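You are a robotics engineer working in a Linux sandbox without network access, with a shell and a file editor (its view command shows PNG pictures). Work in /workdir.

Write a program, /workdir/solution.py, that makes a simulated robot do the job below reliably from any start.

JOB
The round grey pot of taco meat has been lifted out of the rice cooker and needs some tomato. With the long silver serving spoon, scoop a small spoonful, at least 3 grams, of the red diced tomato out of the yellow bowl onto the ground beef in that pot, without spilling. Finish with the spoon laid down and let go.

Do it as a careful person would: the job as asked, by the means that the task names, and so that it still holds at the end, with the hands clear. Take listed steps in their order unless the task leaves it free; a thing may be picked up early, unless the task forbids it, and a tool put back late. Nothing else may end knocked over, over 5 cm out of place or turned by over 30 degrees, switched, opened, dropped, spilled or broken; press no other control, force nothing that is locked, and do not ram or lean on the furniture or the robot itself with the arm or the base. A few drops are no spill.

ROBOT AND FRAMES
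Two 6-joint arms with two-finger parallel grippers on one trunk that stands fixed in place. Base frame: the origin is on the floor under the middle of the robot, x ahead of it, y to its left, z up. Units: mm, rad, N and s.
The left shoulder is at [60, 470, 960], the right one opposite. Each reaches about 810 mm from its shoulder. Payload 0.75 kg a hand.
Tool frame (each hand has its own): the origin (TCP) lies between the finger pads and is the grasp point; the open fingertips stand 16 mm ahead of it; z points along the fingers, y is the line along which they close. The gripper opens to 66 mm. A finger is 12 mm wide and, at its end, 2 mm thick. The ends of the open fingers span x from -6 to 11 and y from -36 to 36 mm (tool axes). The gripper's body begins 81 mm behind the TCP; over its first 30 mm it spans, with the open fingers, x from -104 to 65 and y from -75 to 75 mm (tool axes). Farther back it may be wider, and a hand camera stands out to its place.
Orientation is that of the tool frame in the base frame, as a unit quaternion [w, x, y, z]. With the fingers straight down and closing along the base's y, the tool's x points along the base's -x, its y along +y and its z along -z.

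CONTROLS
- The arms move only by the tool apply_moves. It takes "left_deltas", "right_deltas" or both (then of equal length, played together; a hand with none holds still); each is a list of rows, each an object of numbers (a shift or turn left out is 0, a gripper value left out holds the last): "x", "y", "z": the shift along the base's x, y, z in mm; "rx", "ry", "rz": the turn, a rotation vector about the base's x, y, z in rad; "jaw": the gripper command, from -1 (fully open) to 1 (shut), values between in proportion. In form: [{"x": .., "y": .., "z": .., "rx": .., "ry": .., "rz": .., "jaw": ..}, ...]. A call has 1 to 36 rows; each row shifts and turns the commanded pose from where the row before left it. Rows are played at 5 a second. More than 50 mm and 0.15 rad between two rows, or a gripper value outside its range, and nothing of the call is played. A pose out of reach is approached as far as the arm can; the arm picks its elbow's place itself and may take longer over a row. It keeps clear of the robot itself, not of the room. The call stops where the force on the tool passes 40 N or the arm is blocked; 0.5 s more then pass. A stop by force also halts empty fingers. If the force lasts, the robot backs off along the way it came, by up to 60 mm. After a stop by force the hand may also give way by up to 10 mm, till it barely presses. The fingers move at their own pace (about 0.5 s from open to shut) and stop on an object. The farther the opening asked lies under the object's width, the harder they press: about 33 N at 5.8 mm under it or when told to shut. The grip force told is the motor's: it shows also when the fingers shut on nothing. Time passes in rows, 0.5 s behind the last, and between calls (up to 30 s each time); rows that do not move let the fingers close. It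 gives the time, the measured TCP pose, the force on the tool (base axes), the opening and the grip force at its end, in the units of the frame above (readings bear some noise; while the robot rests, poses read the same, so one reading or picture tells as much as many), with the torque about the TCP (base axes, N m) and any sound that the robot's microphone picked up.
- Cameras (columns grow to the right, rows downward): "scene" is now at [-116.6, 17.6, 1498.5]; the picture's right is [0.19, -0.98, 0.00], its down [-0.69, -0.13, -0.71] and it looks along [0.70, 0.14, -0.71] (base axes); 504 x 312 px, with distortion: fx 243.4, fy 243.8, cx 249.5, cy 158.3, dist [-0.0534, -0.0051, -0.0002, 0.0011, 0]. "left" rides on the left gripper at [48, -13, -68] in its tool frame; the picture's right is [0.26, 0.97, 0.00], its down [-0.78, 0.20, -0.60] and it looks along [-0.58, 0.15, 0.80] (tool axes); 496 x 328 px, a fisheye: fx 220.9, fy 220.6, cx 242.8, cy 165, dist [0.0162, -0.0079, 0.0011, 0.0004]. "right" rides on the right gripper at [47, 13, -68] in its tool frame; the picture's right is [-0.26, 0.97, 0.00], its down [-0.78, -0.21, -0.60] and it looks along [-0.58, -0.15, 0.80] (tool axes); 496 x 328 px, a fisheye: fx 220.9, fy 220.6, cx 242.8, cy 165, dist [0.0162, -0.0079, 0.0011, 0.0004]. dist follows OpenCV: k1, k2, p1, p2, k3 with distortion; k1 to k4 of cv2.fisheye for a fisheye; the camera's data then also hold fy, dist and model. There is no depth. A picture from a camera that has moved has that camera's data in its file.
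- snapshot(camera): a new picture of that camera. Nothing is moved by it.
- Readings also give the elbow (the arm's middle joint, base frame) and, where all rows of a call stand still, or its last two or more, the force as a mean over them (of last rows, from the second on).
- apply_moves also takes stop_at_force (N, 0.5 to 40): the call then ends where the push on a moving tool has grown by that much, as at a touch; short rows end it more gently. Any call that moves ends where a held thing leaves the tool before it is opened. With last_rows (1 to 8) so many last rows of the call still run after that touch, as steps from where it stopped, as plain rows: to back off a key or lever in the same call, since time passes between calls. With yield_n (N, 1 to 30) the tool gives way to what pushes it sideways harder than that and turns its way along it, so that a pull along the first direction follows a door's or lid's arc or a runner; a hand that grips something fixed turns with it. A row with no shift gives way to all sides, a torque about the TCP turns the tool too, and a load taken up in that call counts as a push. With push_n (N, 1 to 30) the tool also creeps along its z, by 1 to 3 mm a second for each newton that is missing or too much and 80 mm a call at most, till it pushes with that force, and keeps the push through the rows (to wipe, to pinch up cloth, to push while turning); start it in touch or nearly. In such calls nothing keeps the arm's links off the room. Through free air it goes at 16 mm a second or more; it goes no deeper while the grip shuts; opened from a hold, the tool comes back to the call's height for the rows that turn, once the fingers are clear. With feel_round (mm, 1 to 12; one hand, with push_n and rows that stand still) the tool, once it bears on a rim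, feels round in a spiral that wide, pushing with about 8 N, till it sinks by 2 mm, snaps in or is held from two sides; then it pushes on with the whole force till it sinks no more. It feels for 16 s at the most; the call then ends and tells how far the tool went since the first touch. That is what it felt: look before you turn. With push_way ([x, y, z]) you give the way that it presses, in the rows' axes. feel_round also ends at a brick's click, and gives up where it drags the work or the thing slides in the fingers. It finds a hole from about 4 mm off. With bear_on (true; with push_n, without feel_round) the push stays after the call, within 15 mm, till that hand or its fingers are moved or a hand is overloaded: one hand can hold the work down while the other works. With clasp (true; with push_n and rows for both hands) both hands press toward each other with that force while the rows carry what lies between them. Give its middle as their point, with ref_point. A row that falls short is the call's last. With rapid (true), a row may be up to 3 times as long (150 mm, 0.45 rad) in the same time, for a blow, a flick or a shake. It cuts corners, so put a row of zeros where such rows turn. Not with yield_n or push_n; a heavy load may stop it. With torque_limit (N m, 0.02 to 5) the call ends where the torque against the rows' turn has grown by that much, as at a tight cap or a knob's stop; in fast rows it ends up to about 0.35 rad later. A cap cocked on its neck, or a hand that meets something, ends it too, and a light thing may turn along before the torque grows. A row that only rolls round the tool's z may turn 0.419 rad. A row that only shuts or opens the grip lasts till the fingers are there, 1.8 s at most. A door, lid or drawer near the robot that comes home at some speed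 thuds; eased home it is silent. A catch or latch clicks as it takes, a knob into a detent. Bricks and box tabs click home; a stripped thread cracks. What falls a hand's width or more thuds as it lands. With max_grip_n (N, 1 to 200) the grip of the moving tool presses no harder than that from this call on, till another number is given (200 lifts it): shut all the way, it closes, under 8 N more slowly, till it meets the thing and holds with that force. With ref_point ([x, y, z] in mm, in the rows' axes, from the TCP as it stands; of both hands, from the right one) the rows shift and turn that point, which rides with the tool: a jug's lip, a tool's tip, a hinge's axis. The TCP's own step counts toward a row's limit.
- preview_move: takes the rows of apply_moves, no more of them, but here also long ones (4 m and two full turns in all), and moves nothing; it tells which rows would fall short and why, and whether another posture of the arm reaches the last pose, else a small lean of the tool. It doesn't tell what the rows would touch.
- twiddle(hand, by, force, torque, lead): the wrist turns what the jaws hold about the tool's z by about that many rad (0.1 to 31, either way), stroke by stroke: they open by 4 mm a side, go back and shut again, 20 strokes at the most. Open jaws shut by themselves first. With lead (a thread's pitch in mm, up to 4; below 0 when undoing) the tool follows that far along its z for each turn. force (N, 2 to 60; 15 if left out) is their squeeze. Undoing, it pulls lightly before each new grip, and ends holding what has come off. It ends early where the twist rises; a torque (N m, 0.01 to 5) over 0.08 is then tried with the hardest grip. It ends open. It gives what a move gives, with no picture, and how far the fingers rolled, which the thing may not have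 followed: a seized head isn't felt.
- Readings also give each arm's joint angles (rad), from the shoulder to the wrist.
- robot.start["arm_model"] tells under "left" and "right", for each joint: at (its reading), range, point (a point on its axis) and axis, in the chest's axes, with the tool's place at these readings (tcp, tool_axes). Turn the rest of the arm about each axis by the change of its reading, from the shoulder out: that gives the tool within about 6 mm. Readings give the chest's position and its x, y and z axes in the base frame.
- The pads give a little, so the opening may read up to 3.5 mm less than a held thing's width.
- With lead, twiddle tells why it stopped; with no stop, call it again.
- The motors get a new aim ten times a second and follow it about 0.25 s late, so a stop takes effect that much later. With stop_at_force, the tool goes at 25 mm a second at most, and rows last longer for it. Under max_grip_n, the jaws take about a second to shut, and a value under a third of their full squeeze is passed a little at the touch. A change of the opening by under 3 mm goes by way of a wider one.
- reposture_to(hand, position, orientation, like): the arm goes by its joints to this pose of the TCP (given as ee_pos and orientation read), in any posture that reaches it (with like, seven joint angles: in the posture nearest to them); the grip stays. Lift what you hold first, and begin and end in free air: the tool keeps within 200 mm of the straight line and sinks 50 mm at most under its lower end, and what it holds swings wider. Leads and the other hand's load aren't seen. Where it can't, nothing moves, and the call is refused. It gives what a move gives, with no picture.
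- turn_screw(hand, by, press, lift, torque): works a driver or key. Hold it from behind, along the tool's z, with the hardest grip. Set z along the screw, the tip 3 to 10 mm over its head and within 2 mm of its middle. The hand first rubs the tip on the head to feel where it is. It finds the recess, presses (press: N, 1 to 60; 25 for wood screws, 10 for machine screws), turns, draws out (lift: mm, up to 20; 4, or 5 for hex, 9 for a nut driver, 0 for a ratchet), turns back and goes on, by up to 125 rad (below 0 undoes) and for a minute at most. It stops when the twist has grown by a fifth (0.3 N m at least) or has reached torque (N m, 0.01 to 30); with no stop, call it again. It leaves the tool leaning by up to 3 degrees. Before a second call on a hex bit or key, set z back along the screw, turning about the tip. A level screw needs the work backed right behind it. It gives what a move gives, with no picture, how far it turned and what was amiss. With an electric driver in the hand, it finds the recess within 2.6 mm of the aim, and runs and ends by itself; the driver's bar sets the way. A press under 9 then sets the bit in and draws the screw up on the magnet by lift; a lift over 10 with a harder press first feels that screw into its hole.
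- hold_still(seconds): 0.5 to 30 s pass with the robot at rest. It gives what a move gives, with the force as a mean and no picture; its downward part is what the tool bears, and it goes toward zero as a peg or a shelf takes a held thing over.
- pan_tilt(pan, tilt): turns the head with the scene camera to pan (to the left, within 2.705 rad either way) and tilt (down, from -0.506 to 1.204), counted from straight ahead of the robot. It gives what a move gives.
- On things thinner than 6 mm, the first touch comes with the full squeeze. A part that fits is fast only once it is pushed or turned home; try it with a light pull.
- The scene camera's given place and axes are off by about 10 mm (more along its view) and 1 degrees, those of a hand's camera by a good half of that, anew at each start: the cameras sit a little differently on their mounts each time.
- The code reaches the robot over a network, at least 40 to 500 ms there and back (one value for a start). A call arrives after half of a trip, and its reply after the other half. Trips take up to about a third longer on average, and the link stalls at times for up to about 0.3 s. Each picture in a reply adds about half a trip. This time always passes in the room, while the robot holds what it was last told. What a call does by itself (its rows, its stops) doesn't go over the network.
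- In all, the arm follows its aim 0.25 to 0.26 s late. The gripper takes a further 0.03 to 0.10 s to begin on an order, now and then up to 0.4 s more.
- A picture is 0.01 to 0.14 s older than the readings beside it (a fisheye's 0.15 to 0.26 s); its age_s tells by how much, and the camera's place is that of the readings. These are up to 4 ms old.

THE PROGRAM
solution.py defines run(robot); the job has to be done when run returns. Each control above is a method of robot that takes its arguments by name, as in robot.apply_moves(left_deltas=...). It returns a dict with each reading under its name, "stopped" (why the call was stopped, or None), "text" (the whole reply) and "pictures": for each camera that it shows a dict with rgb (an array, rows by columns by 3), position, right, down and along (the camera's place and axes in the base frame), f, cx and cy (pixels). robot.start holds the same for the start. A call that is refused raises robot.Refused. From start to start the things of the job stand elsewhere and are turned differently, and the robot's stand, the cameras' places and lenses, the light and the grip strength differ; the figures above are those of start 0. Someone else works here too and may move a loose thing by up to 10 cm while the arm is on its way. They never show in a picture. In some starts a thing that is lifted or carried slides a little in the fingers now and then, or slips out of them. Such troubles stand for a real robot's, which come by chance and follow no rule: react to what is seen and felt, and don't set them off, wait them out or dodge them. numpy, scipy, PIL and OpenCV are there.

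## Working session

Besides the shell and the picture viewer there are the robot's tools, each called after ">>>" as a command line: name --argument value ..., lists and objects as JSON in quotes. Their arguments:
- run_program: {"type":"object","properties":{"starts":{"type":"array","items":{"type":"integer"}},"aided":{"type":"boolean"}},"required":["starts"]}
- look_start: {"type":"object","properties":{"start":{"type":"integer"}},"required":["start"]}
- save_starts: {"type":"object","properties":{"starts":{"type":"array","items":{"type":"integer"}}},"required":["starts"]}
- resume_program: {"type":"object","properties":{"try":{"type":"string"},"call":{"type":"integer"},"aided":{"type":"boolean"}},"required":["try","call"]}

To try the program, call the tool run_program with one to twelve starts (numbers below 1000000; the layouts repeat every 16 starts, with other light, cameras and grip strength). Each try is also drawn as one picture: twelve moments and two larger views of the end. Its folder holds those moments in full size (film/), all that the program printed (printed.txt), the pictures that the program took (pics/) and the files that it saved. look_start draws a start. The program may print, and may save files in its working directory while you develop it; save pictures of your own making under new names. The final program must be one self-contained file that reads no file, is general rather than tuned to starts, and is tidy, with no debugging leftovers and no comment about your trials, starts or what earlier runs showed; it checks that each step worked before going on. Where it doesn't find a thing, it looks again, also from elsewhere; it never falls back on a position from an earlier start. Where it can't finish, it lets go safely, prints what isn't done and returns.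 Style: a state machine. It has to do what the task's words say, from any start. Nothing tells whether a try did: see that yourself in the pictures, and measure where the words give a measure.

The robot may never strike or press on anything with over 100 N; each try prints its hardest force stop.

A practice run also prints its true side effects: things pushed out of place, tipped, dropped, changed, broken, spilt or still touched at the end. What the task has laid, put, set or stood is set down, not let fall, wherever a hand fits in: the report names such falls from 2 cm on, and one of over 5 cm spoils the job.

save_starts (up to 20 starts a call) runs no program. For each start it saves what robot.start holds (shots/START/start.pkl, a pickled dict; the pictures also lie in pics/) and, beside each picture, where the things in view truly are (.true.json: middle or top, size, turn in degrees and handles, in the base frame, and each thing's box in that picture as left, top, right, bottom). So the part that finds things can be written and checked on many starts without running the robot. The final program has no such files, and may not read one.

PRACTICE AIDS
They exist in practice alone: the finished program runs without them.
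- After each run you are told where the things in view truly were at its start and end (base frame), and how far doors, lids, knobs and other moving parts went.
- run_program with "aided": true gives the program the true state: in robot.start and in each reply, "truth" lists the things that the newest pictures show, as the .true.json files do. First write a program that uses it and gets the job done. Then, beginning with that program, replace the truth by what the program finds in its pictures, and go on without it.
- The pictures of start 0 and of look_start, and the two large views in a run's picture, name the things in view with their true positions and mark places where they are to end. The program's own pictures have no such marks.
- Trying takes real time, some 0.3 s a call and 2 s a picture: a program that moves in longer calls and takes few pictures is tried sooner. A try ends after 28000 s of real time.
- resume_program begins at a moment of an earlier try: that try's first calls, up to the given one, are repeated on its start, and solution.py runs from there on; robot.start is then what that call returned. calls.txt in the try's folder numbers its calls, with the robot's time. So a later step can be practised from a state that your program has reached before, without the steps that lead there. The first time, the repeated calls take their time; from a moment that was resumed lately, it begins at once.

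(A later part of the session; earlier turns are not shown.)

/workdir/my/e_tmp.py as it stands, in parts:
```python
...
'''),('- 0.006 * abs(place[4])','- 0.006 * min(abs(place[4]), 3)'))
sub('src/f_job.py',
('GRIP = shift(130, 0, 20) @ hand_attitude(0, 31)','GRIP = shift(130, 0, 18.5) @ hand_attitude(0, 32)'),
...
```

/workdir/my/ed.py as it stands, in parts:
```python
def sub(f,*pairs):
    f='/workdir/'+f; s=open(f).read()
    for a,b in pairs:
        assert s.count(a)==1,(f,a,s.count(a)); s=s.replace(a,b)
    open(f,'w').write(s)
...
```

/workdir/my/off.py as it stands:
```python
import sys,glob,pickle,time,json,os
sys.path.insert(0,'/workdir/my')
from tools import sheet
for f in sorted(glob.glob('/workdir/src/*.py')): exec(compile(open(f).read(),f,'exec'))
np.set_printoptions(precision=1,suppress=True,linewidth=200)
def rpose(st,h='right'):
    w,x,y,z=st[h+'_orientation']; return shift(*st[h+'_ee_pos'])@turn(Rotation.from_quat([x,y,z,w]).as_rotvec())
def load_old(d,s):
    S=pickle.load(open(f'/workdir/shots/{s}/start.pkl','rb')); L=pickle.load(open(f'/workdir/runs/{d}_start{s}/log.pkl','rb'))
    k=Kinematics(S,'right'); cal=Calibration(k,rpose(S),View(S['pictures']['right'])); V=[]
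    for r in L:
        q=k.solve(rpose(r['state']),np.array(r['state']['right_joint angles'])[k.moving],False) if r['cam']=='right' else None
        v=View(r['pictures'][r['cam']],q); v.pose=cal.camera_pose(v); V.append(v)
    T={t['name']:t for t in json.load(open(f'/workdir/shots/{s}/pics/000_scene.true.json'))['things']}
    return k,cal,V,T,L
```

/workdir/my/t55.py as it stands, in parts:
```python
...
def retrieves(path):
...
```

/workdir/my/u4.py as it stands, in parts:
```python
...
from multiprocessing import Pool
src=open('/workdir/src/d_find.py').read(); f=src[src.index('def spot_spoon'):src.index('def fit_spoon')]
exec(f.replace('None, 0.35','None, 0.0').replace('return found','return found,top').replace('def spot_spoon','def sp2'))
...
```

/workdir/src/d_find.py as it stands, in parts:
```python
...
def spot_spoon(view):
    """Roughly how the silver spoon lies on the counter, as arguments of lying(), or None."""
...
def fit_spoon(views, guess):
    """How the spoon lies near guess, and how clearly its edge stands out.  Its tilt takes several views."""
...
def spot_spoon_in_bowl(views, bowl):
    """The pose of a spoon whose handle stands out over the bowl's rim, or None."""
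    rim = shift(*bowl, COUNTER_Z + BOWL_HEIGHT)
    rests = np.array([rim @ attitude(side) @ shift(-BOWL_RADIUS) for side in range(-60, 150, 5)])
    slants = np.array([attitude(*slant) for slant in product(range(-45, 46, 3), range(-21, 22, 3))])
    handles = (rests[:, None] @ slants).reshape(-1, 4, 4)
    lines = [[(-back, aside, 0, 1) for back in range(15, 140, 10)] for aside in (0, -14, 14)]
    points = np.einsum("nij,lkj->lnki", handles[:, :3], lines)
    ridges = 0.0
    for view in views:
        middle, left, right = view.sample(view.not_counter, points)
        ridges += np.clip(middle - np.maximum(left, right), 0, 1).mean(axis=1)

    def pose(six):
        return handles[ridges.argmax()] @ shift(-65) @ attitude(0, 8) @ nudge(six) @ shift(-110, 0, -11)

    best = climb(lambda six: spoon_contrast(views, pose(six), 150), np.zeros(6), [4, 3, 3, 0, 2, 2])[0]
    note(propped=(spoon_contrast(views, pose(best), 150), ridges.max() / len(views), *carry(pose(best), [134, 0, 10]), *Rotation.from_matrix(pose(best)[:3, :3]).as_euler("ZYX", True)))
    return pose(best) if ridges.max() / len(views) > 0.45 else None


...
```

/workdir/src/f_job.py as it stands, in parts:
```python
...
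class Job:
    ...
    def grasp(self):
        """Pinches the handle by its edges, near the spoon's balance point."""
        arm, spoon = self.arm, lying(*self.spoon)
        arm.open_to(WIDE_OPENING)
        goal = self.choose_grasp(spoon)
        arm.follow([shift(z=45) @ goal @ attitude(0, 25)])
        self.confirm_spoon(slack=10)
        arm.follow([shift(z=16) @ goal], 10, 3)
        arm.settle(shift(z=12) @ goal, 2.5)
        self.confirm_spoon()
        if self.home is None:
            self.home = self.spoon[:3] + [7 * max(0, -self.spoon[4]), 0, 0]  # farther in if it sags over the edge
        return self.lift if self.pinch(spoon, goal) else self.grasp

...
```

>>> run_program --starts '[258,268,272,281,276]' --aided true

```text
start 258: the program ran to its end; ended at 263 s after 150 calls; force stops 0; side effects: none; picture: runs/043_start258/film.png
truly, at the start (base frame, mm): serving spoon middle [390.0, -143.0, 910.0], turned 0.0 degrees; tomato bowl middle [570.0, -180.0, 926.0], turned -90.0 degrees; inner pot middle [545.0, 43.0, 962.0], turned 5.0 degrees
truly, at the end (base frame, mm): serving spoon middle [392.0, -115.0, 910.0], turned 0.0 degrees; tomato bowl middle [570.0, -180.0, 926.0], turned -90.0 degrees; inner pot middle [545.0, 43.0, 962.0], turned 5.0 degrees; small bowl middle [620.0, 445.0, 920.0], turned -90.0 degrees; utensil drawer middle [496.0, 406.0, 742.0], slid to 0.0 (shut 0.0, open 340.0); taco shell middle [652.0, 573.0, 932.0], turned 4.0 degrees
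truly, parts that move: linen drawer slides from 0 (shut) to 340 (open) mm: 0 at the start, 0 to 0 on the way, 0 at the end; packet drawer slides from 0 (shut) to 340 (open) mm: 0 at the start, 0 to 0 on the way, 0 at the end; lid release button slides from 0 (shut) to 4 (open) mm: -0 at the start, -0 to -0 on the way, -0 at the end; rice cooker lid turns from 0 (shut) to 91 (open) degrees: 91 at the start, 91 to 91 on the way, 91 at the end; cook button slides from 0 (shut) to 2 (open) mm: -0 at the start, -0 to -0 on the way, -0 at the end; warm button slides from 0 (shut) to 2 (open) mm: -0 at the start, -0 to -0 on the way, -0 at the end; black air fryer heat dial turns from 0 (shut) to 240 (open) degrees: 0 at the start, 0 to 0 on the way, 0 at the end; utensil drawer slides from 0 (shut) to 340 (open) mm: 0 at the start, 0 to 0 on the way, 0 at the end
survey 0.59 0.42 -2.2 1.5 1.0 -0.25 | confirm -1.7 1.0 0.43 | confirm -6.5 0.18 0.30 | grasp -0.58 0.46 -0.66 | 
DROP dip
approach_bowl: the spoon has slipped out of the fingers
TRUE [([572.0, -278.0, 952.0], 86.0), ([570.0, -180.0, 926.0], -90.0)] [ 569.  -167.5] | propped 0.48 0.69 579 -251 947 83.7 13.9 -0.06 | drawn 0.00 0.00 | grasp 0.53 0.16 0.99 | load 0.46 | down 0.46 -1.1 0.44 | survey 0.47 0.39 -2.2 0.50 -0.50 -0.50 | confirm -2.5 0.96 0.42 | confirm 3.9 -2.0 0.29 | grasp -0.18 0.72 0.71 | load 8.6 | load 0.00 | down 1.0 -0.55 2.2 | served 4.3 5.5 | Done: 5.5 g of tomato or more is on the beef, and the spoon lies on the counter.

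start 268: the program ran to its end; ended at 246 s after 141 calls; force stops 0; side effects: none; picture: runs/043_start268/film.png
truly, at the start (base frame, mm): serving spoon middle [440.0, -143.0, 910.0], turned 0.0 degrees; tomato bowl middle [620.0, -180.0, 926.0], turned -90.0 degrees; inner pot middle [598.0, 48.0, 962.0], turned -173.0 degrees; small bowl middle [670.0, 445.0, 920.0], turned -90.0 degrees; taco shell middle [702.0, 573.0, 932.0], turned 4.0 degrees; taco shell middle [702.0, 645.0, 932.0], turned 1.0 degrees; taco platter middle [702.0, 645.0, 907.0], turned -89.0 degrees; utensil drawer middle [546.0, 406.0, 742.0], slid to 0.0 (shut 0.0, open 340.0); taco shell middle [702.0, 717.0, 932.0], turned -2.0 degrees
truly, at the end (base frame, mm): serving spoon middle [440.0, -115.0, 910.0], turned 2.0 degrees; tomato bowl middle [619.0, -179.0, 926.0], turned -89.0 degrees; inner pot middle [598.0, 48.0, 962.0], turned -173.0 degrees; small bowl middle [670.0, 445.0, 920.0], turned -90.0 degrees
truly, parts that move: utensil drawer slides from 0 (shut) to 340 (open) mm: 0 at the start, 0 to 0 on the way, 0 at the end; packet drawer slides from 0 (shut) to 340 (open) mm: 0 at the start, 0 to 0 on the way, 0 at the end; linen drawer slides from 0 (shut) to 340 (open) mm: 0 at the start, 0 to 0 on the way, 0 at the end; warm button slides from 0 (shut) to 2 (open) mm: -0 at the start, -0 to -0 on the way, -0 at the end; lid release button slides from 0 (shut) to 4 (open) mm: -0 at the start, -0 to -0 on the way, -0 at the end; cook button slides from 0 (shut) to 2 (open) mm: -0 at the start, -0 to -0 on the way, -0 at the end; black air fryer heat dial turns from 0 (shut) to 240 (open) degrees: 0 at the start, 0 to 0 on the way,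 0 at the end; rice cooker lid turns from 0 (shut) to 91 (open) degrees: 91 at the start, 91 to 91 on the way, 91 at the end
survey 0.47 0.42 -3.2 0.00 1.0 0.00 | confirm -3.0 1.5 0.39 | confirm -6.0 0.63 0.28 | grasp 0.46 -0.12 0.02 | 
DROP hover
approach_bowl: the spoon has slipped out of the fingers
TRUE [([614.0, -276.0, 949.0], 85.0), ([619.0, -180.0, 926.0], -89.0)] [ 617. -188.] | propped 0.55 0.70 613 -284 946 81.5 11.1 -0.42 | drawn 10.0 0.00 | grasp -0.58 1.3 0.43 | load 0.00 | down 0.82 0.49 1.4 | survey 0.45 0.44 -3.2 -0.50 -0.25 0.00 | confirm -0.99 -0.33 0.40 | confirm -16.2 1.0 0.32 | grasp -0.83 0.25 -1.7 | load 6.4 | load 0.00 | down 0.97 0.22 3.7 | served 3.2 4.9 | Done: 4.9 g of tomato or more is on the beef, and the spoon lies on the counter.

start 272: the program ran to its end; ended at 271 s after 153 calls; force stops 0; side effects: none; picture: runs/043_start272/film.png
truly, at the start (base frame, mm): serving spoon middle [440.0, -143.0, 910.0], turned 0.0 degrees; tomato bowl middle [620.0, -180.0, 926.0], turned -90.0 degrees; inner pot middle [596.0, 17.0, 962.0], turned 12.0 degrees
truly, at the end (base frame, mm): serving spoon middle [440.0, -114.0, 910.0], turned 0.0 degrees; tomato bowl middle [619.0, -179.0, 926.0], turned -90.0 degrees; inner pot middle [596.0, 17.0, 962.0], turned 12.0 degrees; small bowl middle [670.0, 445.0, 920.0], turned -90.0 degrees
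truly, parts that move: packet drawer slides from 0 (shut) to 340 (open) mm: 0 at the start, 0 to 0 on the way, 0 at the end; linen drawer slides from 0 (shut) to 340 (open) mm: 0 at the start, 0 to 0 on the way, 0 at the end; lid release button slides from 0 (shut) to 4 (open) mm: -0 at the start, -0 to -0 on the way, -0 at the end; cook button slides from 0 (shut) to 2 (open) mm: -0 at the start, -0 to -0 on the way, -0 at the end; warm button slides from 0 (shut) to 2 (open) mm: -0 at the start, -0 to -0 on the way, -0 at the end; black air fryer heat dial turns from 0 (shut) to 240 (open) degrees: 0 at the start, 0 to 0 on the way, 0 at the end; rice cooker lid turns from 0 (shut) to 91 (open) degrees: 91 at the start, 91 to 91 on the way, 91 at the end
survey 0.49 0.45 -2.5 -0.25 1.5 0.00 | confirm -2.5 -0.51 0.43 | confirm 1.8 -1.2 0.29 | grasp -0.92 0.97 -0.02 | 
DROP stroke
approach_bowl: the spoon has slipped out of the fingers
TRUE [([597.0, -274.0, 959.0], 82.0), ([619.0, -180.0, 926.0], -90.0)] [ 624.5 -190. ] | propped 0.54 0.69 602 -286 957 78.3 22.5 0.10 | drawn 10.0 0.00 | grasp 0.11 0.31 1.2 | load 9.4 | down 0.69 -0.84 0.71 | survey 0.52 0.41 -2.5 0.25 -0.25 0.00 | confirm -2.7 0.83 0.42 | confirm 4.2 -1.2 0.29 | grasp -1.2 0.09 -1.2 | load 7.4 | load 0.00 | down 0.09 -0.12 2.5 | served 3.9 4.7 | Done: 4.7 g of tomato or more is on the beef, and the spoon lies on the counter.

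start 281: the program ran to its end; ended at 235 s after 149 calls; force stops 0; side effects: none; picture: runs/043_start281/film.png
truly, at the start (base frame, mm): serving spoon middle [440.0, -143.0, 910.0], turned 0.0 degrees; tomato bowl middle [620.0, -180.0, 926.0], turned -90.0 degrees; inner pot middle [604.0, 61.0, 962.0], turned 86.0 degrees
truly, at the end (base frame, mm): serving spoon middle [431.0, -114.0, 909.0], turned 1.0 degrees; tomato bowl middle [620.0, -181.0, 926.0], turned -90.0 degrees; inner pot middle [604.0, 61.0, 962.0], turned 86.0 degrees; small bowl middle [670.0, 445.0, 920.0], turned -90.0 degrees
truly, parts that move: packet drawer slides from 0 (shut) to 340 (open) mm: 0 at the start, 0 to 0 on the way, 0 at the end; linen drawer slides from 0 (shut) to 340 (open) mm: 0 at the start, 0 to 0 on the way, 0 at the end; lid release button slides from 0 (shut) to 4 (open) mm: -0 at the start, -0 to -0 on the way, -0 at the end; cook button slides from 0 (shut) to 2 (open) mm: -0 at the start, -0 to -0 on the way, -0 at the end; warm button slides from 0 (shut) to 2 (open) mm: -0 at the start, -0 to -0 on the way, -0 at the end; black air fryer heat dial turns from 0 (shut) to 240 (open) degrees: 0 at the start, 0 to 0 on the way, 0 at the end; rice cooker lid turns from 0 (shut) to 91 (open) degrees: 91 at the start, 91 to 91 on the way, 91 at the end
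survey 0.48 0.46 -3.2 1.5 2.2 -0.12 | confirm -2.0 1.0 0.44 | confirm 0.25 -0.00 0.29 | grasp -0.41 -2.4 -2.4 | 
DROP dip
approach_bowl: the spoon has slipped out of the fingers
TRUE [([628.0, -283.0, 940.0], 96.0), ([620.0, -180.0, 926.0], -90.0)] [ 621.8 -172.5] | propped 0.32 0.61 629 -256 941 82.0 3.5 0.00 | drawn 10.0 0.00 | grasp 0.91 0.42 -0.21 | load 0.00 | down -1.7 2.1 0.08 | survey 0.50 0.39 -4.0 0.50 1.0 -0.75 | confirm -3.5 1.6 0.43 | confirm 7.7 -0.99 0.31 | grasp -0.76 0.74 -1.2 | tipping 34.0 0.00 | load 8.0 | tipping 70.0 0.00 | load 0.00 | down 2.4 -0.66 8.7 | served 6.2 6.1 | Done: 6.2 g of tomato or more is on the beef, and the spoon lies on the counter.

start 276: the program ran to its end; ended at 368 s after 251 calls; force stops 0; side effects: none; picture: runs/043_start276/film.png
truly, at the start (base frame, mm): serving spoon middle [440.0, -193.0, 910.0], turned 0.0 degrees; tomato bowl middle [620.0, -230.0, 926.0], turned -90.0 degrees; inner pot middle [612.0, 31.0, 962.0], turned 178.0 degrees
truly, at the end (base frame, mm): serving spoon middle [438.0, -168.0, 910.0], turned 1.0 degrees; tomato bowl middle [620.0, -230.0, 926.0], turned -90.0 degrees; inner pot middle [612.0, 31.0, 962.0], turned 178.0 degrees; small bowl middle [670.0, 395.0, 920.0], turned -90.0 degrees
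truly, parts that move: linen drawer slides from 0 (shut) to 340 (open) mm: 0 at the start, 0 to 0 on the way, 0 at the end; packet drawer slides from 0 (shut) to 340 (open) mm: 0 at the start, 0 to 0 on the way, 0 at the end; cook button slides from 0 (shut) to 2 (open) mm: -0 at the start, -0 to -0 on the way, -0 at the end; lid release button slides from 0 (shut) to 4 (open) mm: -0 at the start, -0 to -0 on the way, -0 at the end; warm button slides from 0 (shut) to 2 (open) mm: -0 at the start, -0 to -0 on the way, -0 at the end; rice cooker lid turns from 0 (shut) to 91 (open) degrees: 91 at the start, 91 to 91 on the way, 91 at the end; black air fryer heat dial turns from 0 (shut) to 240 (open) degrees: 0 at the start, 0 to 0 on the way, 0 at the end; orange air fryer timer dial turns from 0 (shut) to 240 (open) degrees: 0 at the start, 0 to 0 on the way, 0 at the end
survey 0.39 0.46 -3.0 0.00 1.2 -0.12 | confirm -1.5 1.0 0.36 | confirm -8.0 0.04 0.22 | grasp -0.13 -0.52 -0.10 | lift: the right arm stopped: stopped in row 19 (right hand): the held thing left the tool; the commanded pose is now the measured one
TRUE [([371.0, -180.0, 902.0], 4.0), ([620.0, -230.0, 926.0], -90.0)] [ 618.2 -235.5] | propped 0.05 0.07 692 -283 939 164 -14.2 -0.97 | survey 0.34 0.32 -2.5 -1.2 2.0 -5.2 | steeper 0.00 110 | confirm -1.7 2.4 0.39 | confirm -6.0 0.96 0.33 | grasp 0.80 -1.2 0.26 | lift: the spoon sits badly in the fingers
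down 1.1 0.27 1.3 | survey 0.34 0.43 -2.0 -1.5 3.5 -0.25 | confirm -1.7 2.1 0.37 | confirm -6.2 0.13 0.26 | grasp -0.63 -0.95 -0.32 | 
DROP dip
approach_bowl: the spoon has slipped out of the fingers
TRUE [([607.0, -328.0, 949.0], 82.0), ([620.0, -230.0, 926.0], -90.0)] [ 619. -237.] | propped 0.47 0.59 607 -334 948 80.0 9.4 -0.31 | drawn 0.00 0.00 | grasp 0.16 -0.74 0.08 | load 0.00 | down 1.0 0.26 3.7 | survey 0.36 0.43 -2.0 -1.0 1.2 -0.12 | confirm -2.0 1.4 0.37 | confirm -11.0 0.36 0.30 | grasp -0.28 0.09 -0.73 | load 7.3 | load 0.00 | down 0.92 0.54 5.0 | served 2.7 5.1 | Done: 5.1 g of tomato or more is on the beef, and the spoon lies on the counter.
```

```bash
cd /workdir/my; cat > t59.py <<'EOF'
from t55 import *
import multiprocessing as mp
def one(p):
    out=[]
    for V,b,T,g in retrieves(p):
        s=T.get('serving spoon'); f=spot_spoon(V[0])
        out.append((s['centre'][2] if s else 0,round(float(g[1]),2),None if f is None else round(float(fit_spoon(V,f)[1]),2)))
    return out
with mp.Pool(4) as Pl: R=sum(Pl.map(one,sorted(sum([glob.glob('/workdir/runs/%s*/log.pkl'%a) for a in sys.argv[1:]],[]))),[])
print('flat',[r[1:] for r in R if 880<r[0]<920]); print('bowl',[r[1:] for r in R if r[0]>920])
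EOF
python t59.py 038 041 043
```

```text
flat [(0.14, 0.34), (0.19, 0.35), (0.32, 0.36), (0.35, 0.36), (0.26, 0.36), (0.33, 0.33), (0.33, 0.32), (0.1, 0.31), (0.12, 0.34), (0.07, 0.27)]
bowl [(0.74, 0.1), (0.74, 0.04), (0.88, 0.13), (0.76, 0.07), (0.66, 0.15), (0.74, None), (0.56, None), (0.63, 0.06), (0.67, None), (0.79, 0.09), (0.71, 0.08), (0.7, 0.08), (0.71, 0.1), (0.7, 0.08), (0.81, 0.21), (0.77, 0.18), (0.74, None), (0.69, None), (0.69, None), (0.71, None), (0.7, None), (0.67, 0.2), (0.69, 0.07), (0.7, None), (0.69, 0.05), (0.59, None), (0.61, None)]
```

```bash
cd /workdir/my && python - <<'EOF'
from ed import *
sub('src/f_job.py',('''        if self.home is None:
''','''        if not self.visits[self.lift]:
'''))
sub('src/d_find.py',('''    """The pose of a spoon whose handle stands out over the bowl's rim, or None."""''','''    """The pose of a spoon whose neck rests on the bowl's rim, found by its handle, or None."""'''))
EOF
cd .. && ./mkfinal.sh && cp solution.py my/final_v4.py && rm -rf my/src_v4 && cp -r src my/src_v4; diff my/final_v3.py solution.py | grep '^>' | cut -c3-
```

```text
longest line 119
1073 solution.py
5e5c61292e20aae732c749ef32f465ca  solution.py
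from functools import cache
@cache
def spoon_contrast(views, pose, length=np.inf):
    """How clearly the edge of a spoon with this pose, or a length of its handle, stands out against the counter."""
    inner, outer = (carry(pose, spoon_outline(gap)[spoon_outline()[:, 0] < length]) for gap in (-2.0, 2.0))
    return np.mean([view.sample(view.not_counter, inner) - view.sample(view.not_counter, outer) for view in views])


        return spoon_contrast(views, lying(*place)) - 0.006 * min(abs(place[4]), 3)
def spot_spoon_in_bowl(views, bowl):
    """The pose of a spoon whose neck rests on the bowl's rim, found by its handle, or None."""
    rim = shift(*bowl, COUNTER_Z + BOWL_HEIGHT)
    rests = np.array([rim @ attitude(side) @ shift(-BOWL_RADIUS) for side in range(-60, 150, 5)])
    slants = np.array([attitude(*slant) for slant in product(range(-45, 46, 3), range(-21, 22, 3))])
    handles = (rests[:, None] @ slants).reshape(-1, 4, 4)
    lines = [[(-back, aside, 0, 1) for back in range(15, 140, 10)] for aside in (0, -14, 14)]
    points = np.einsum("nij,lkj->lnki", handles[:, :3], lines)
    ridges = 0.0
    for view in views:
        middle, left, right = view.sample(view.not_counter, points)
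        ridges += np.clip(middle - np.maximum(left, right), 0, 1).mean(axis=1)

    def pose(six):
        return handles[ridges.argmax()] @ shift(-65) @ attitude(0, 8) @ nudge(six) @ shift(-110, 0, -11)

    best = climb(lambda six: spoon_contrast(views, pose(six), 150), np.zeros(6), [4, 3, 3, 0, 2, 2])[0]
    return pose(best) if ridges.max() / len(views) > 0.45 else None


        return self.retrieve if self.dropped else self.find
        goal = self.choose_grasp(spoon)
        if not self.visits[self.lift]:
        return self.lift if self.pinch(spoon, goal) else self.grasp
            return self.clear_view
            return self.clear_view
    def retrieve(self):
        """Looks whether the spoon has fallen into the bowl, and if so lifts it out."""
        arm, bearing = self.arm, self.arm.bearing(self.bowl)
        views = [arm.view("scene")]
        views += self.look_from(*(viewpoint(self.bowl, bearing + side, 170, 1110, 72) for side in (35, -25, 5)))
        if (spoon := spot_spoon_in_bowl(views, self.bowl)) is None:
            self.park(arm)
            return self.find
        entry, goal, spoon = self.choose_retrieval(spoon)
        arm.follow([shift(z=60) @ entry])
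        arm.follow([shift(z=5) @ entry], 8)
        if not self.pinch(spoon, goal):
            raise Trouble("the fingers did not get round the handle")
        arm.rise_to(goal[2, 3] + 125)
        self.check_pinch()
        self.loaded = self.load() > CRUMB_GRAMS
        return self.tip_back if self.loaded else self.lay_down

        aside = shift(300, 400 if arm.side == "left" else -400, TRAVEL_Z) @ hand_attitude(0, 90)
        half_unrolled = arm.model.tool_pose(arm.q * [1, 1, 1, 1, 1, 0.5])
        arm.follow([aside] if arm.plan([aside]) else [half_unrolled, aside])
    def pinch(self, spoon, goal):
        """Shuts the fingers on the handle, provided that they get to the goal; tells whether they did."""
        arm = self.arm
        arm.follow([shift(z=5) @ goal], 4)
        arm.settle(goal, 2.0)
        along, aside, above = difference(arm.pose, goal)[0] @ spoon[:3, :3]
        if abs(along) > 5 or abs(aside) > 4 or abs(above) > 2.5:
            return False
        # The fingers centre the handle, and the spoon's head sags a little.
        self.first_grip = shift(y=-aside) @ np.linalg.inv(spoon) @ arm.pose @ attitude(0, -2)
        arm.open_to(0)
        self.first_opening = arm.opening
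        self.check_pinch()
        return True

    def choose_grasp(self, spoon):
        raise Trouble("the spoon is out of reach")

    def choose_retrieval(self, spoon):
        """The hand's poses for meeting the handle and for pinching it, and the spoon's pose by then.

        In between, the open fingers draw the handle round the bowl as far as it takes to bring it within reach.
        """
        for drawn, steeper in product((0, 10, 20, 30), (0, 8, 16)):
            within_reach = shift(*self.bowl) @ attitude(-drawn) @ shift(*-self.bowl) @ spoon
            goal = within_reach @ GRIP @ attitude(0, steeper)
            entry = shift(*difference(spoon @ GRIP, goal)[0]) @ goal
            if self.arm.plan([shift(z=60) @ entry, entry, goal, shift(z=135) @ goal]):
                return entry, goal, within_reach
```

>>> run_program --starts '[3008,3009,3010,3011,3012,3013,3014,3015,3016,3017,3018,3019]'

```text
start 3008: the program ran to its end; ended at 157 s after 71 calls; force stops 0; side effects: none; picture: runs/044_start3008/film.png
truly, at the start (base frame, mm): serving spoon middle [440.0, -143.0, 910.0], turned 0.0 degrees; tomato bowl middle [620.0, -180.0, 926.0], turned -90.0 degrees; inner pot middle [596.0, 17.0, 962.0], turned 12.0 degrees
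truly, at the end (base frame, mm): serving spoon middle [441.0, -123.0, 910.0], turned 1.0 degrees; tomato bowl middle [619.0, -179.0, 926.0], turned -90.0 degrees; inner pot middle [596.0, 17.0, 962.0], turned 12.0 degrees; small bowl middle [670.0, 445.0, 920.0], turned -90.0 degrees
truly, parts that move: packet drawer slides from 0 (shut) to 340 (open) mm: 0 at the start, 0 to 0 on the way, 0 at the end; linen drawer slides from 0 (shut) to 340 (open) mm: 0 at the start, 0 to 0 on the way, 0 at the end; lid release button slides from 0 (shut) to 4 (open) mm: -0 at the start, -0 to -0 on the way, -0 at the end; cook button slides from 0 (shut) to 2 (open) mm: -0 at the start, -0 to -0 on the way, -0 at the end; warm button slides from 0 (shut) to 2 (open) mm: -0 at the start, -0 to -0 on the way, -0 at the end; rice cooker lid turns from 0 (shut) to 91 (open) degrees: 91 at the start, 91 to 91 on the way, 91 at the end
Done: 5.4 g of tomato or more is on the beef, and the spoon lies on the counter.

start 3009: the program ran to its end; ended at 141 s after 75 calls; force stops 0; side effects: none; picture: runs/044_start3009/film.png
truly, at the start (base frame, mm): serving spoon middle [340.0, -143.0, 910.0], turned 0.0 degrees; tomato bowl middle [520.0, -180.0, 926.0], turned -90.0 degrees; inner pot middle [501.0, 8.0, 962.0], turned -89.0 degrees; lid release button middle [685.0, 30.0, 1028.0], slid to -0.0 (shut 0.0, open 4.0); linen drawer middle [446.0, -16.0, 742.0], slid to 0.0 (shut 0.0, open 340.0); cook button middle [710.0, -121.0, 963.0], slid to -0.0 (shut 0.0, open 2.0)
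truly, at the end (base frame, mm): serving spoon middle [339.0, -116.0, 910.0], turned 1.0 degrees; tomato bowl middle [519.0, -179.0, 926.0], turned -90.0 degrees; inner pot middle [501.0, 8.0, 962.0], turned -89.0 degrees; small bowl middle [570.0, 445.0, 920.0], turned -90.0 degrees; cooking spoon middle [655.0, -365.0, 915.0], turned 68.0 degrees; taco shell middle [602.0, 573.0, 932.0], turned 4.0 degrees; packet drawer middle [446.0, -439.0, 742.0], slid to 0.0 (shut 0.0, open 340.0); utensil drawer middle [446.0, 406.0, 742.0], slid to 0.0 (shut 0.0, open 340.0)
truly, parts that move: lid release button slides from 0 (shut) to 4 (open) mm: -0 at the start, -0 to -0 on the way, -0 at the end; linen drawer slides from 0 (shut) to 340 (open) mm: 0 at the start, 0 to 0 on the way, 0 at the end; cook button slides from 0 (shut) to 2 (open) mm: -0 at the start, -0 to -0 on the way, -0 at the end; utensil drawer slides from 0 (shut) to 340 (open) mm: 0 at the start, 0 to 0 on the way, 0 at the end; packet drawer slides from 0 (shut) to 340 (open) mm: 0 at the start, 0 to 0 on the way, 0 at the end; rice cooker lid turns from 0 (shut) to 91 (open) degrees: 91 at the start, 91 to 91 on the way, 91 at the end; warm button slides from 0 (shut) to 2 (open) mm: -0 at the start, -0 to -0 on the way, -0 at the end; black air fryer heat dial turns from 0 (shut) to 240 (open) degrees: 0 at the start, 0 to 0 on the way, 0 at the end
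Done: 7.0 g of tomato or more is on the beef, and the spoon lies on the counter.

start 3010: the program ran to its end; ended at 144 s after 74 calls; force stops 0; side effects: none; picture: runs/044_start3010/film.png
truly, at the start (base frame, mm): serving spoon middle [390.0, -143.0, 910.0], turned 0.0 degrees; tomato bowl middle [570.0, -180.0, 926.0], turned -90.0 degrees; inner pot middle [545.0, 43.0, 962.0], turned 5.0 degrees
truly, at the end (base frame, mm): serving spoon middle [390.0, -117.0, 910.0], turned 0.0 degrees; tomato bowl middle [570.0, -180.0, 926.0], turned -90.0 degrees; inner pot middle [545.0, 43.0, 962.0], turned 5.0 degrees; small bowl middle [620.0, 445.0, 920.0], turned -90.0 degrees
truly, parts that move: packet drawer slides from 0 (shut) to 340 (open) mm: 0 at the start, 0 to 0 on the way, 0 at the end; linen drawer slides from 0 (shut) to 340 (open) mm: 0 at the start, 0 to 0 on the way, 0 at the end; lid release button slides from 0 (shut) to 4 (open) mm: -0 at the start, -0 to -0 on the way, -0 at the end; rice cooker lid turns from 0 (shut) to 91 (open) degrees: 91 at the start, 91 to 91 on the way, 91 at the end; black air fryer heat dial turns from 0 (shut) to 240 (open) degrees: 0 at the start, 0 to 0 on the way, 0 at the end; cook button slides from 0 (shut) to 2 (open) mm: -0 at the start, -0 to -0 on the way, -0 at the end; warm button slides from 0 (shut) to 2 (open) mm: -0 at the start, -0 to -0 on the way, -0 at the end
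Done: 5.1 g of tomato or more is on the beef, and the spoon lies on the counter.

start 3011: the program ran to its end; ended at 220 s after 127 calls; force stops 0; side effects: none; picture: runs/044_start3011/film.png
truly, at the start (base frame, mm): serving spoon middle [340.0, -143.0, 910.0], turned 0.0 degrees; tomato bowl middle [520.0, -180.0, 926.0], turned -90.0 degrees; inner pot middle [506.0, 5.0, 962.0], turned 175.0 degrees; cooking spoon middle [655.0, -365.0, 915.0], turned 68.0 degrees; lid release button middle [685.0, 30.0, 1028.0], slid to -0.0 (shut 0.0, open 4.0); black air fryer plug middle [540.0, -638.0, 1062.0], turned -180.0 degrees; linen drawer middle [446.0, -16.0, 742.0], slid to 0.0 (shut 0.0, open 340.0); packet drawer middle [446.0, -439.0, 742.0], slid to 0.0 (shut 0.0, open 340.0)
truly, at the end (base frame, mm): serving spoon middle [336.0, -119.0, 910.0], turned 2.0 degrees; tomato bowl middle [518.0, -179.0, 926.0], turned -89.0 degrees; inner pot middle [506.0, 5.0, 962.0], turned 175.0 degrees; black air fryer plug middle [540.0, -638.0, 1062.0], turned -180.0 degrees; small bowl middle [570.0, 445.0, 920.0], turned -90.0 degrees; cooking spoon middle [655.0, -365.0, 915.0], turned 68.0 degrees; taco shell middle [602.0, 573.0, 932.0], turned 4.0 degrees; utensil drawer middle [446.0, 406.0, 742.0], slid to 0.0 (shut 0.0, open 340.0); packet drawer middle [446.0, -439.0, 742.0], slid to 0.0 (shut 0.0, open 340.0)
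truly, parts that move: lid release button slides from 0 (shut) to 4 (open) mm: -0 at the start, -0 to -0 on the way, -0 at the end; linen drawer slides from 0 (shut) to 340 (open) mm: 0 at the start, 0 to 0 on the way, 0 at the end; packet drawer slides from 0 (shut) to 340 (open) mm: 0 at the start, 0 to 0 on the way, 0 at the end; utensil drawer slides from 0 (shut) to 340 (open) mm: 0 at the start, 0 to 0 on the way, 0 at the end; rice cooker lid turns from 0 (shut) to 91 (open) degrees: 91 at the start, 91 to 91 on the way, 91 at the end; cook button slides from 0 (shut) to 2 (open) mm: -0 at the start, -0 to -0 on the way, -0 at the end; warm button slides from 0 (shut) to 2 (open) mm: -0 at the start, -0 to -0 on the way, -0 at the end; black air fryer heat dial turns from 0 (shut) to 240 (open) degrees: 0 at the start, 0 to 0 on the way, 0 at the end
lift: the right arm stopped: stopped in row 15 (right hand): the held thing left the tool; the commanded pose is now the measured one
Done: 7.8 g of tomato or more is on the beef, and the spoon lies on the counter.

start 3012: the program ran to its end; ended at 164 s after 75 calls; force stops 0; side effects: none; picture: runs/044_start3012/film.png
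truly, at the start (base frame, mm): serving spoon middle [440.0, -193.0, 910.0], turned 0.0 degrees; tomato bowl middle [620.0, -230.0, 926.0], turned -90.0 degrees; inner pot middle [612.0, 31.0, 962.0], turned 178.0 degrees
truly, at the end (base frame, mm): serving spoon middle [440.0, -166.0, 910.0], turned -1.0 degrees; tomato bowl middle [620.0, -230.0, 926.0], turned -90.0 degrees; inner pot middle [612.0, 31.0, 962.0], turned 178.0 degrees; small bowl middle [670.0, 395.0, 920.0], turned -90.0 degrees
truly, parts that move: packet drawer slides from 0 (shut) to 340 (open) mm: 0 at the start, 0 to 0 on the way, 0 at the end; linen drawer slides from 0 (shut) to 340 (open) mm: 0 at the start, 0 to 0 on the way, 0 at the end; cook button slides from 0 (shut) to 2 (open) mm: -0 at the start, -0 to -0 on the way, -0 at the end; lid release button slides from 0 (shut) to 4 (open) mm: -0 at the start, -0 to -0 on the way, -0 at the end; warm button slides from 0 (shut) to 2 (open) mm: -0 at the start, -0 to -0 on the way, -0 at the end; black air fryer heat dial turns from 0 (shut) to 240 (open) degrees: 0 at the start, 0 to 0 on the way, 0 at the end; rice cooker lid turns from 0 (shut) to 91 (open) degrees: 91 at the start, 91 to 91 on the way, 91 at the end
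Done: 5.1 g of tomato or more is on the beef, and the spoon lies on the counter.

start 3013: the program ran to its end; ended at 148 s after 75 calls; force stops 0; side effects: none; picture: runs/044_start3013/film.png
truly, at the start (base frame, mm): serving spoon middle [440.0, -143.0, 910.0], turned 0.0 degrees; tomato bowl middle [620.0, -180.0, 926.0], turned -90.0 degrees; inner pot middle [612.0, 15.0, 962.0], turned 178.0 degrees; small bowl middle [670.0, 445.0, 920.0], turned -90.0 degrees; taco shell middle [702.0, 573.0, 932.0], turned 4.0 degrees; taco shell middle [702.0, 645.0, 932.0], turned 1.0 degrees; utensil drawer middle [546.0, 406.0, 742.0], slid to 0.0 (shut 0.0, open 340.0); taco platter middle [702.0, 645.0, 907.0], turned -89.0 degrees; taco shell middle [702.0, 717.0, 932.0], turned -2.0 degrees
truly, at the end (base frame, mm): serving spoon middle [441.0, -116.0, 910.0], turned 1.0 degrees; tomato bowl middle [620.0, -180.0, 926.0], turned -90.0 degrees; inner pot middle [612.0, 15.0, 962.0], turned 178.0 degrees; small bowl middle [670.0, 445.0, 920.0], turned -90.0 degrees
truly, parts that move: utensil drawer slides from 0 (shut) to 340 (open) mm: 0 at the start, 0 to 0 on the way, 0 at the end; packet drawer slides from 0 (shut) to 340 (open) mm: 0 at the start, 0 to 0 on the way, 0 at the end; linen drawer slides from 0 (shut) to 340 (open) mm: 0 at the start, 0 to 0 on the way, 0 at the end; lid release button slides from 0 (shut) to 4 (open) mm: -0 at the start, -0 to -0 on the way, -0 at the end; cook button slides from 0 (shut) to 2 (open) mm: -0 at the start, -0 to -0 on the way, -0 at the end; warm button slides from 0 (shut) to 2 (open) mm: -0 at the start, -0 to -0 on the way, -0 at the end; black air fryer heat dial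 turns from 0 (shut) to 240 (open) degrees: 0 at the start, 0 to 0 on the way, 0 at the end; rice cooker lid turns from 0 (shut) to 91 (open) degrees: 91 at the start, 91 to 91 on the way, 91 at the end
Done: 5.1 g of tomato or more is on the beef, and the spoon lies on the counter.

start 3014: the program ran to its end; ended at 327 s after 176 calls; force stops 0; side effects: none; picture: runs/044_start3014/film.png
truly, at the start (base frame, mm): serving spoon middle [390.0, -193.0, 910.0], turned 0.0 degrees; tomato bowl middle [570.0, -230.0, 926.0], turned -90.0 degrees; inner pot middle [550.0, -30.0, 962.0], turned 172.0 degrees; black air fryer plug middle [590.0, -688.0, 1062.0], turned 180.0 degrees; cooking spoon middle [705.0, -415.0, 915.0], turned 68.0 degrees; packet drawer middle [496.0, -489.0, 742.0], slid to 0.0 (shut 0.0, open 340.0)
truly, at the end (base frame, mm): serving spoon middle [392.0, -166.0, 910.0], turned 2.0 degrees; tomato bowl middle [567.0, -231.0, 926.0], turned -85.0 degrees; inner pot middle [550.0, -30.0, 962.0], turned 172.0 degrees; small bowl middle [620.0, 395.0, 920.0], turned -90.0 degrees; black air fryer plug middle [590.0, -688.0, 1062.0], turned 180.0 degrees; taco shell middle [652.0, 523.0, 932.0], turned 4.0 degrees
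truly, parts that move: packet drawer slides from 0 (shut) to 340 (open) mm: 0 at the start, 0 to 0 on the way, 0 at the end; linen drawer slides from 0 (shut) to 340 (open) mm: 0 at the start, 0 to 0 on the way, 0 at the end; lid release button slides from 0 (shut) to 4 (open) mm: -0 at the start, -0 to -0 on the way, -0 at the end; cook button slides from 0 (shut) to 2 (open) mm: -0 at the start, -0 to -0 on the way, -0 at the end; warm button slides from 0 (shut) to 2 (open) mm: -0 at the start, -0 to -0 on the way, -0 at the end; utensil drawer slides from 0 (shut) to 340 (open) mm: 0 at the start, 0 to 0 on the way, 0 at the end; black air fryer heat dial turns from 0 (shut) to 240 (open) degrees: 0 at the start, 0 to 0 on the way, 0 at the end; rice cooker lid turns from 0 (shut) to 91 (open) degrees: 91 at the start, 91 to 91 on the way, 91 at the end
lift: the right arm stopped: stopped in row 12 (right hand): the held thing left the tool; the commanded pose is now the measured one
lift: the spoon sits badly in the fingers
Done: 10.1 g of tomato or more is on the beef, and the spoon lies on the counter.

start 3015: the program ran to its end; ended at 129 s after 75 calls; force stops 0; side effects: none; picture: runs/044_start3015/film.png
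truly, at the start (base frame, mm): serving spoon middle [340.0, -143.0, 910.0], turned 0.0 degrees; tomato bowl middle [520.0, -180.0, 926.0], turned -90.0 degrees; inner pot middle [506.0, 5.0, 962.0], turned 93.0 degrees; lid release button middle [685.0, 30.0, 1028.0], slid to -0.0 (shut 0.0, open 4.0); linen drawer middle [446.0, -16.0, 742.0], slid to 0.0 (shut 0.0, open 340.0)
truly, at the end (base frame, mm): serving spoon middle [337.0, -115.0, 910.0], turned 0.0 degrees; tomato bowl middle [520.0, -180.0, 926.0], turned -90.0 degrees; inner pot middle [506.0, 5.0, 962.0], turned 93.0 degrees; small bowl middle [570.0, 445.0, 920.0], turned -90.0 degrees; taco shell middle [602.0, 573.0, 932.0], turned 4.0 degrees; cooking spoon middle [655.0, -365.0, 915.0], turned 68.0 degrees; utensil drawer middle [446.0, 406.0, 742.0], slid to 0.0 (shut 0.0, open 340.0)
truly, parts that move: lid release button slides from 0 (shut) to 4 (open) mm: -0 at the start, -0 to -0 on the way, -0 at the end; linen drawer slides from 0 (shut) to 340 (open) mm: 0 at the start, 0 to 0 on the way, 0 at the end; utensil drawer slides from 0 (shut) to 340 (open) mm: 0 at the start, 0 to 0 on the way, 0 at the end; packet drawer slides from 0 (shut) to 340 (open) mm: 0 at the start, 0 to 0 on the way, 0 at the end; cook button slides from 0 (shut) to 2 (open) mm: -0 at the start, -0 to -0 on the way, -0 at the end; warm button slides from 0 (shut) to 2 (open) mm: -0 at the start, -0 to -0 on the way, -0 at the end; rice cooker lid turns from 0 (shut) to 91 (open) degrees: 91 at the start, 91 to 91 on the way, 91 at the end; black air fryer heat dial turns from 0 (shut) to 240 (open) degrees: 0 at the start, 0 to 0 on the way, 0 at the end
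Done: 6.1 g of tomato or more is on the beef, and the spoon lies on the counter.

start 3016: the program ran to its end; ended at 136 s after 74 calls; force stops 0; side effects: none; picture: runs/044_start3016/film.png
truly, at the start (base frame, mm): serving spoon middle [340.0, -143.0, 910.0], turned 0.0 degrees; tomato bowl middle [520.0, -180.0, 926.0], turned -90.0 degrees; inner pot middle [507.0, 12.0, 962.0], turned 179.0 degrees; lid release button middle [685.0, 30.0, 1028.0], slid to -0.0 (shut 0.0, open 4.0); linen drawer middle [446.0, -16.0, 742.0], slid to 0.0 (shut 0.0, open 340.0)
truly, at the end (base frame, mm): serving spoon middle [340.0, -118.0, 910.0], turned 0.0 degrees; tomato bowl middle [519.0, -178.0, 926.0], turned -90.0 degrees; inner pot middle [507.0, 12.0, 962.0], turned 179.0 degrees; black air fryer plug middle [540.0, -638.0, 1062.0], turned -180.0 degrees; small bowl middle [570.0, 445.0, 920.0], turned -90.0 degrees; cooking spoon middle [655.0, -365.0, 915.0], turned 68.0 degrees; taco shell middle [602.0, 573.0, 932.0], turned 4.0 degrees; utensil drawer middle [446.0, 406.0, 742.0], slid to 0.0 (shut 0.0, open 340.0); packet drawer middle [446.0, -439.0, 742.0], slid to 0.0 (shut 0.0, open 340.0)
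truly, parts that move: lid release button slides from 0 (shut) to 4 (open) mm: -0 at the start, -0 to -0 on the way, -0 at the end; linen drawer slides from 0 (shut) to 340 (open) mm: 0 at the start, 0 to 0 on the way, 0 at the end; utensil drawer slides from 0 (shut) to 340 (open) mm: 0 at the start, 0 to 0 on the way, 0 at the end; packet drawer slides from 0 (shut) to 340 (open) mm: 0 at the start, 0 to 0 on the way, 0 at the end; rice cooker lid turns from 0 (shut) to 91 (open) degrees: 91 at the start, 91 to 91 on the way, 91 at the end; black air fryer heat dial turns from 0 (shut) to 240 (open) degrees: 0 at the start, 0 to 0 on the way, 0 at the end; cook button slides from 0 (shut) to 2 (open) mm: -0 at the start, -0 to -0 on the way, -0 at the end; warm button slides from 0 (shut) to 2 (open) mm: -0 at the start, -0 to -0 on the way, -0 at the end
Done: 7.1 g of tomato or more is on the beef, and the spoon lies on the counter.

start 3017: the program ran to its end; ended at 129 s after 67 calls; force stops 0; side effects: none; picture: runs/044_start3017/film.png
truly, at the start (base frame, mm): serving spoon middle [440.0, -143.0, 910.0], turned 0.0 degrees; tomato bowl middle [620.0, -180.0, 926.0], turned -90.0 degrees; inner pot middle [604.0, 61.0, 962.0], turned 86.0 degrees
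truly, at the end (base frame, mm): serving spoon middle [438.0, -114.0, 910.0], turned -1.0 degrees; tomato bowl middle [619.0, -180.0, 926.0], turned -90.0 degrees; inner pot middle [604.0, 61.0, 962.0], turned 86.0 degrees; small bowl middle [670.0, 445.0, 920.0], turned -90.0 degrees
truly, parts that move: linen drawer slides from 0 (shut) to 340 (open) mm: 0 at the start, 0 to 0 on the way, 0 at the end; packet drawer slides from 0 (shut) to 340 (open) mm: 0 at the start, 0 to 0 on the way, 0 at the end; lid release button slides from 0 (shut) to 4 (open) mm: -0 at the start, -0 to -0 on the way, -0 at the end; cook button slides from 0 (shut) to 2 (open) mm: -0 at the start, -0 to -0 on the way, -0 at the end; warm button slides from 0 (shut) to 2 (open) mm: -0 at the start, -0 to -0 on the way, -0 at the end; black air fryer heat dial turns from 0 (shut) to 240 (open) degrees: 0 at the start, 0 to 0 on the way, 0 at the end; rice cooker lid turns from 0 (shut) to 91 (open) degrees: 91 at the start, 91 to 91 on the way, 91 at the end
Done: 4.4 g of tomato or more is on the beef, and the spoon lies on the counter.

start 3018: the program ran to its end; ended at 153 s after 75 calls; force stops 0; side effects: none; picture: runs/044_start3018/film.png
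truly, at the start (base frame, mm): serving spoon middle [390.0, -143.0, 910.0], turned 0.0 degrees; tomato bowl middle [570.0, -180.0, 926.0], turned -90.0 degrees; inner pot middle [564.0, 47.0, 962.0], turned 180.0 degrees; linen drawer middle [496.0, -16.0, 742.0], slid to 0.0 (shut 0.0, open 340.0)
truly, at the end (base frame, mm): serving spoon middle [391.0, -116.0, 910.0], turned 0.0 degrees; tomato bowl middle [570.0, -180.0, 926.0], turned -90.0 degrees; inner pot middle [564.0, 47.0, 962.0], turned 180.0 degrees; small bowl middle [620.0, 445.0, 920.0], turned -90.0 degrees
truly, parts that move: linen drawer slides from 0 (shut) to 340 (open) mm: 0 at the start, 0 to 0 on the way, 0 at the end; packet drawer slides from 0 (shut) to 340 (open) mm: 0 at the start, 0 to 0 on the way, 0 at the end; lid release button slides from 0 (shut) to 4 (open) mm: -0 at the start, -0 to -0 on the way, -0 at the end; rice cooker lid turns from 0 (shut) to 91 (open) degrees: 91 at the start, 91 to 91 on the way, 91 at the end; cook button slides from 0 (shut) to 2 (open) mm: -0 at the start, -0 to -0 on the way, -0 at the end; warm button slides from 0 (shut) to 2 (open) mm: -0 at the start, -0 to -0 on the way, -0 at the end; black air fryer heat dial turns from 0 (shut) to 240 (open) degrees: 0 at the start, 0 to 0 on the way, 0 at the end
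Done: 4.9 g of tomato or more is on the beef, and the spoon lies on the counter.

start 3019: the program ran to its end; ended at 159 s after 74 calls; force stops 0; side effects: none; picture: runs/044_start3019/film.png
truly, at the start (base frame, mm): serving spoon middle [440.0, -193.0, 910.0], turned 0.0 degrees; tomato bowl middle [620.0, -230.0, 926.0], turned -90.0 degrees; inner pot middle [602.0, 6.0, 962.0], turned -84.0 degrees
truly, at the end (base frame, mm): serving spoon middle [440.0, -167.0, 910.0], turned 1.0 degrees; tomato bowl middle [620.0, -230.0, 926.0], turned -90.0 degrees; inner pot middle [602.0, 6.0, 962.0], turned -84.0 degrees; small bowl middle [670.0, 395.0, 920.0], turned -90.0 degrees; black air fryer plug middle [640.0, -688.0, 1062.0], turned -180.0 degrees
truly, parts that move: linen drawer slides from 0 (shut) to 340 (open) mm: 0 at the start, 0 to 0 on the way, 0 at the end; packet drawer slides from 0 (shut) to 340 (open) mm: 0 at the start, 0 to 0 on the way, 0 at the end; lid release button slides from 0 (shut) to 4 (open) mm: -0 at the start, -0 to -0 on the way, -0 at the end; cook button slides from 0 (shut) to 2 (open) mm: -0 at the start, -0 to -0 on the way, -0 at the end; warm button slides from 0 (shut) to 2 (open) mm: -0 at the start, -0 to -0 on the way, -0 at the end; black air fryer heat dial turns from 0 (shut) to 240 (open) degrees: 0 at the start, 0 to 0 on the way, 0 at the end; rice cooker lid turns from 0 (shut) to 91 (open) degrees: 91 at the start, 91 to 91 on the way, 91 at the end
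Done: 6.7 g of tomato or more is on the beef, and the spoon lies on the counter.
```

```bash
cd /workdir && md5sum solution.py && wc -l solution.py && ls runs | tail -15 && cat my/u1.py
```

```text
5e5c61292e20aae732c749ef32f465ca  solution.py
1073 solution.py
043_start272
043_start276
043_start281
044_start3008
044_start3009
044_start3010
044_start3011
044_start3012
044_start3013
044_start3014
044_start3015
044_start3016
044_start3017
044_start3018
044_start3019
# sheet for unaided runs: close-up of pot (last hand picture) + last scene picture round pot/bowl/spoon
from off import *
import glob,json
def pic(f):
    d=json.load(open(f[:-4]+'.json')); d['rgb']=cv2.imread(f)[...,::-1].copy(); return d
ims=[];lab=[]
for d in sys.argv[1:]:
    D='/workdir/runs/'+d+'/pics/'
    s=pic(sorted(glob.glob(D+'*_scene.png'))[-1]); h=pic(sorted(glob.glob(D+'*_right.png'))[-1])
    v=View(s); p=spot_pot(v); b=spot_bowl(v); b=p+[0,-150] if b is None else b; u,w=v.project(np.r_[(p+b)/2,920]).astype(int)
    hv=View(h); hu,hw=hv.project(np.r_[p,995]).astype(int); hu=int(np.clip(hu,90,400)); hw=int(np.clip(hw,90,238))
    a=cv2.resize(h['rgb'][hw-90:hw+90,hu-90:hu+90],(380,380),interpolation=cv2.INTER_CUBIC)
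    c=cv2.resize(s['rgb'][w-45:w+80,u-75:u+75],(456,380),interpolation=cv2.INTER_CUBIC)
    ims.append(np.hstack([a,c])); lab.append(d[4:]+' '+open(D+'../printed.txt').read().strip().splitlines()[-1][:18])
sheet(ims,2,labels=lab)
```

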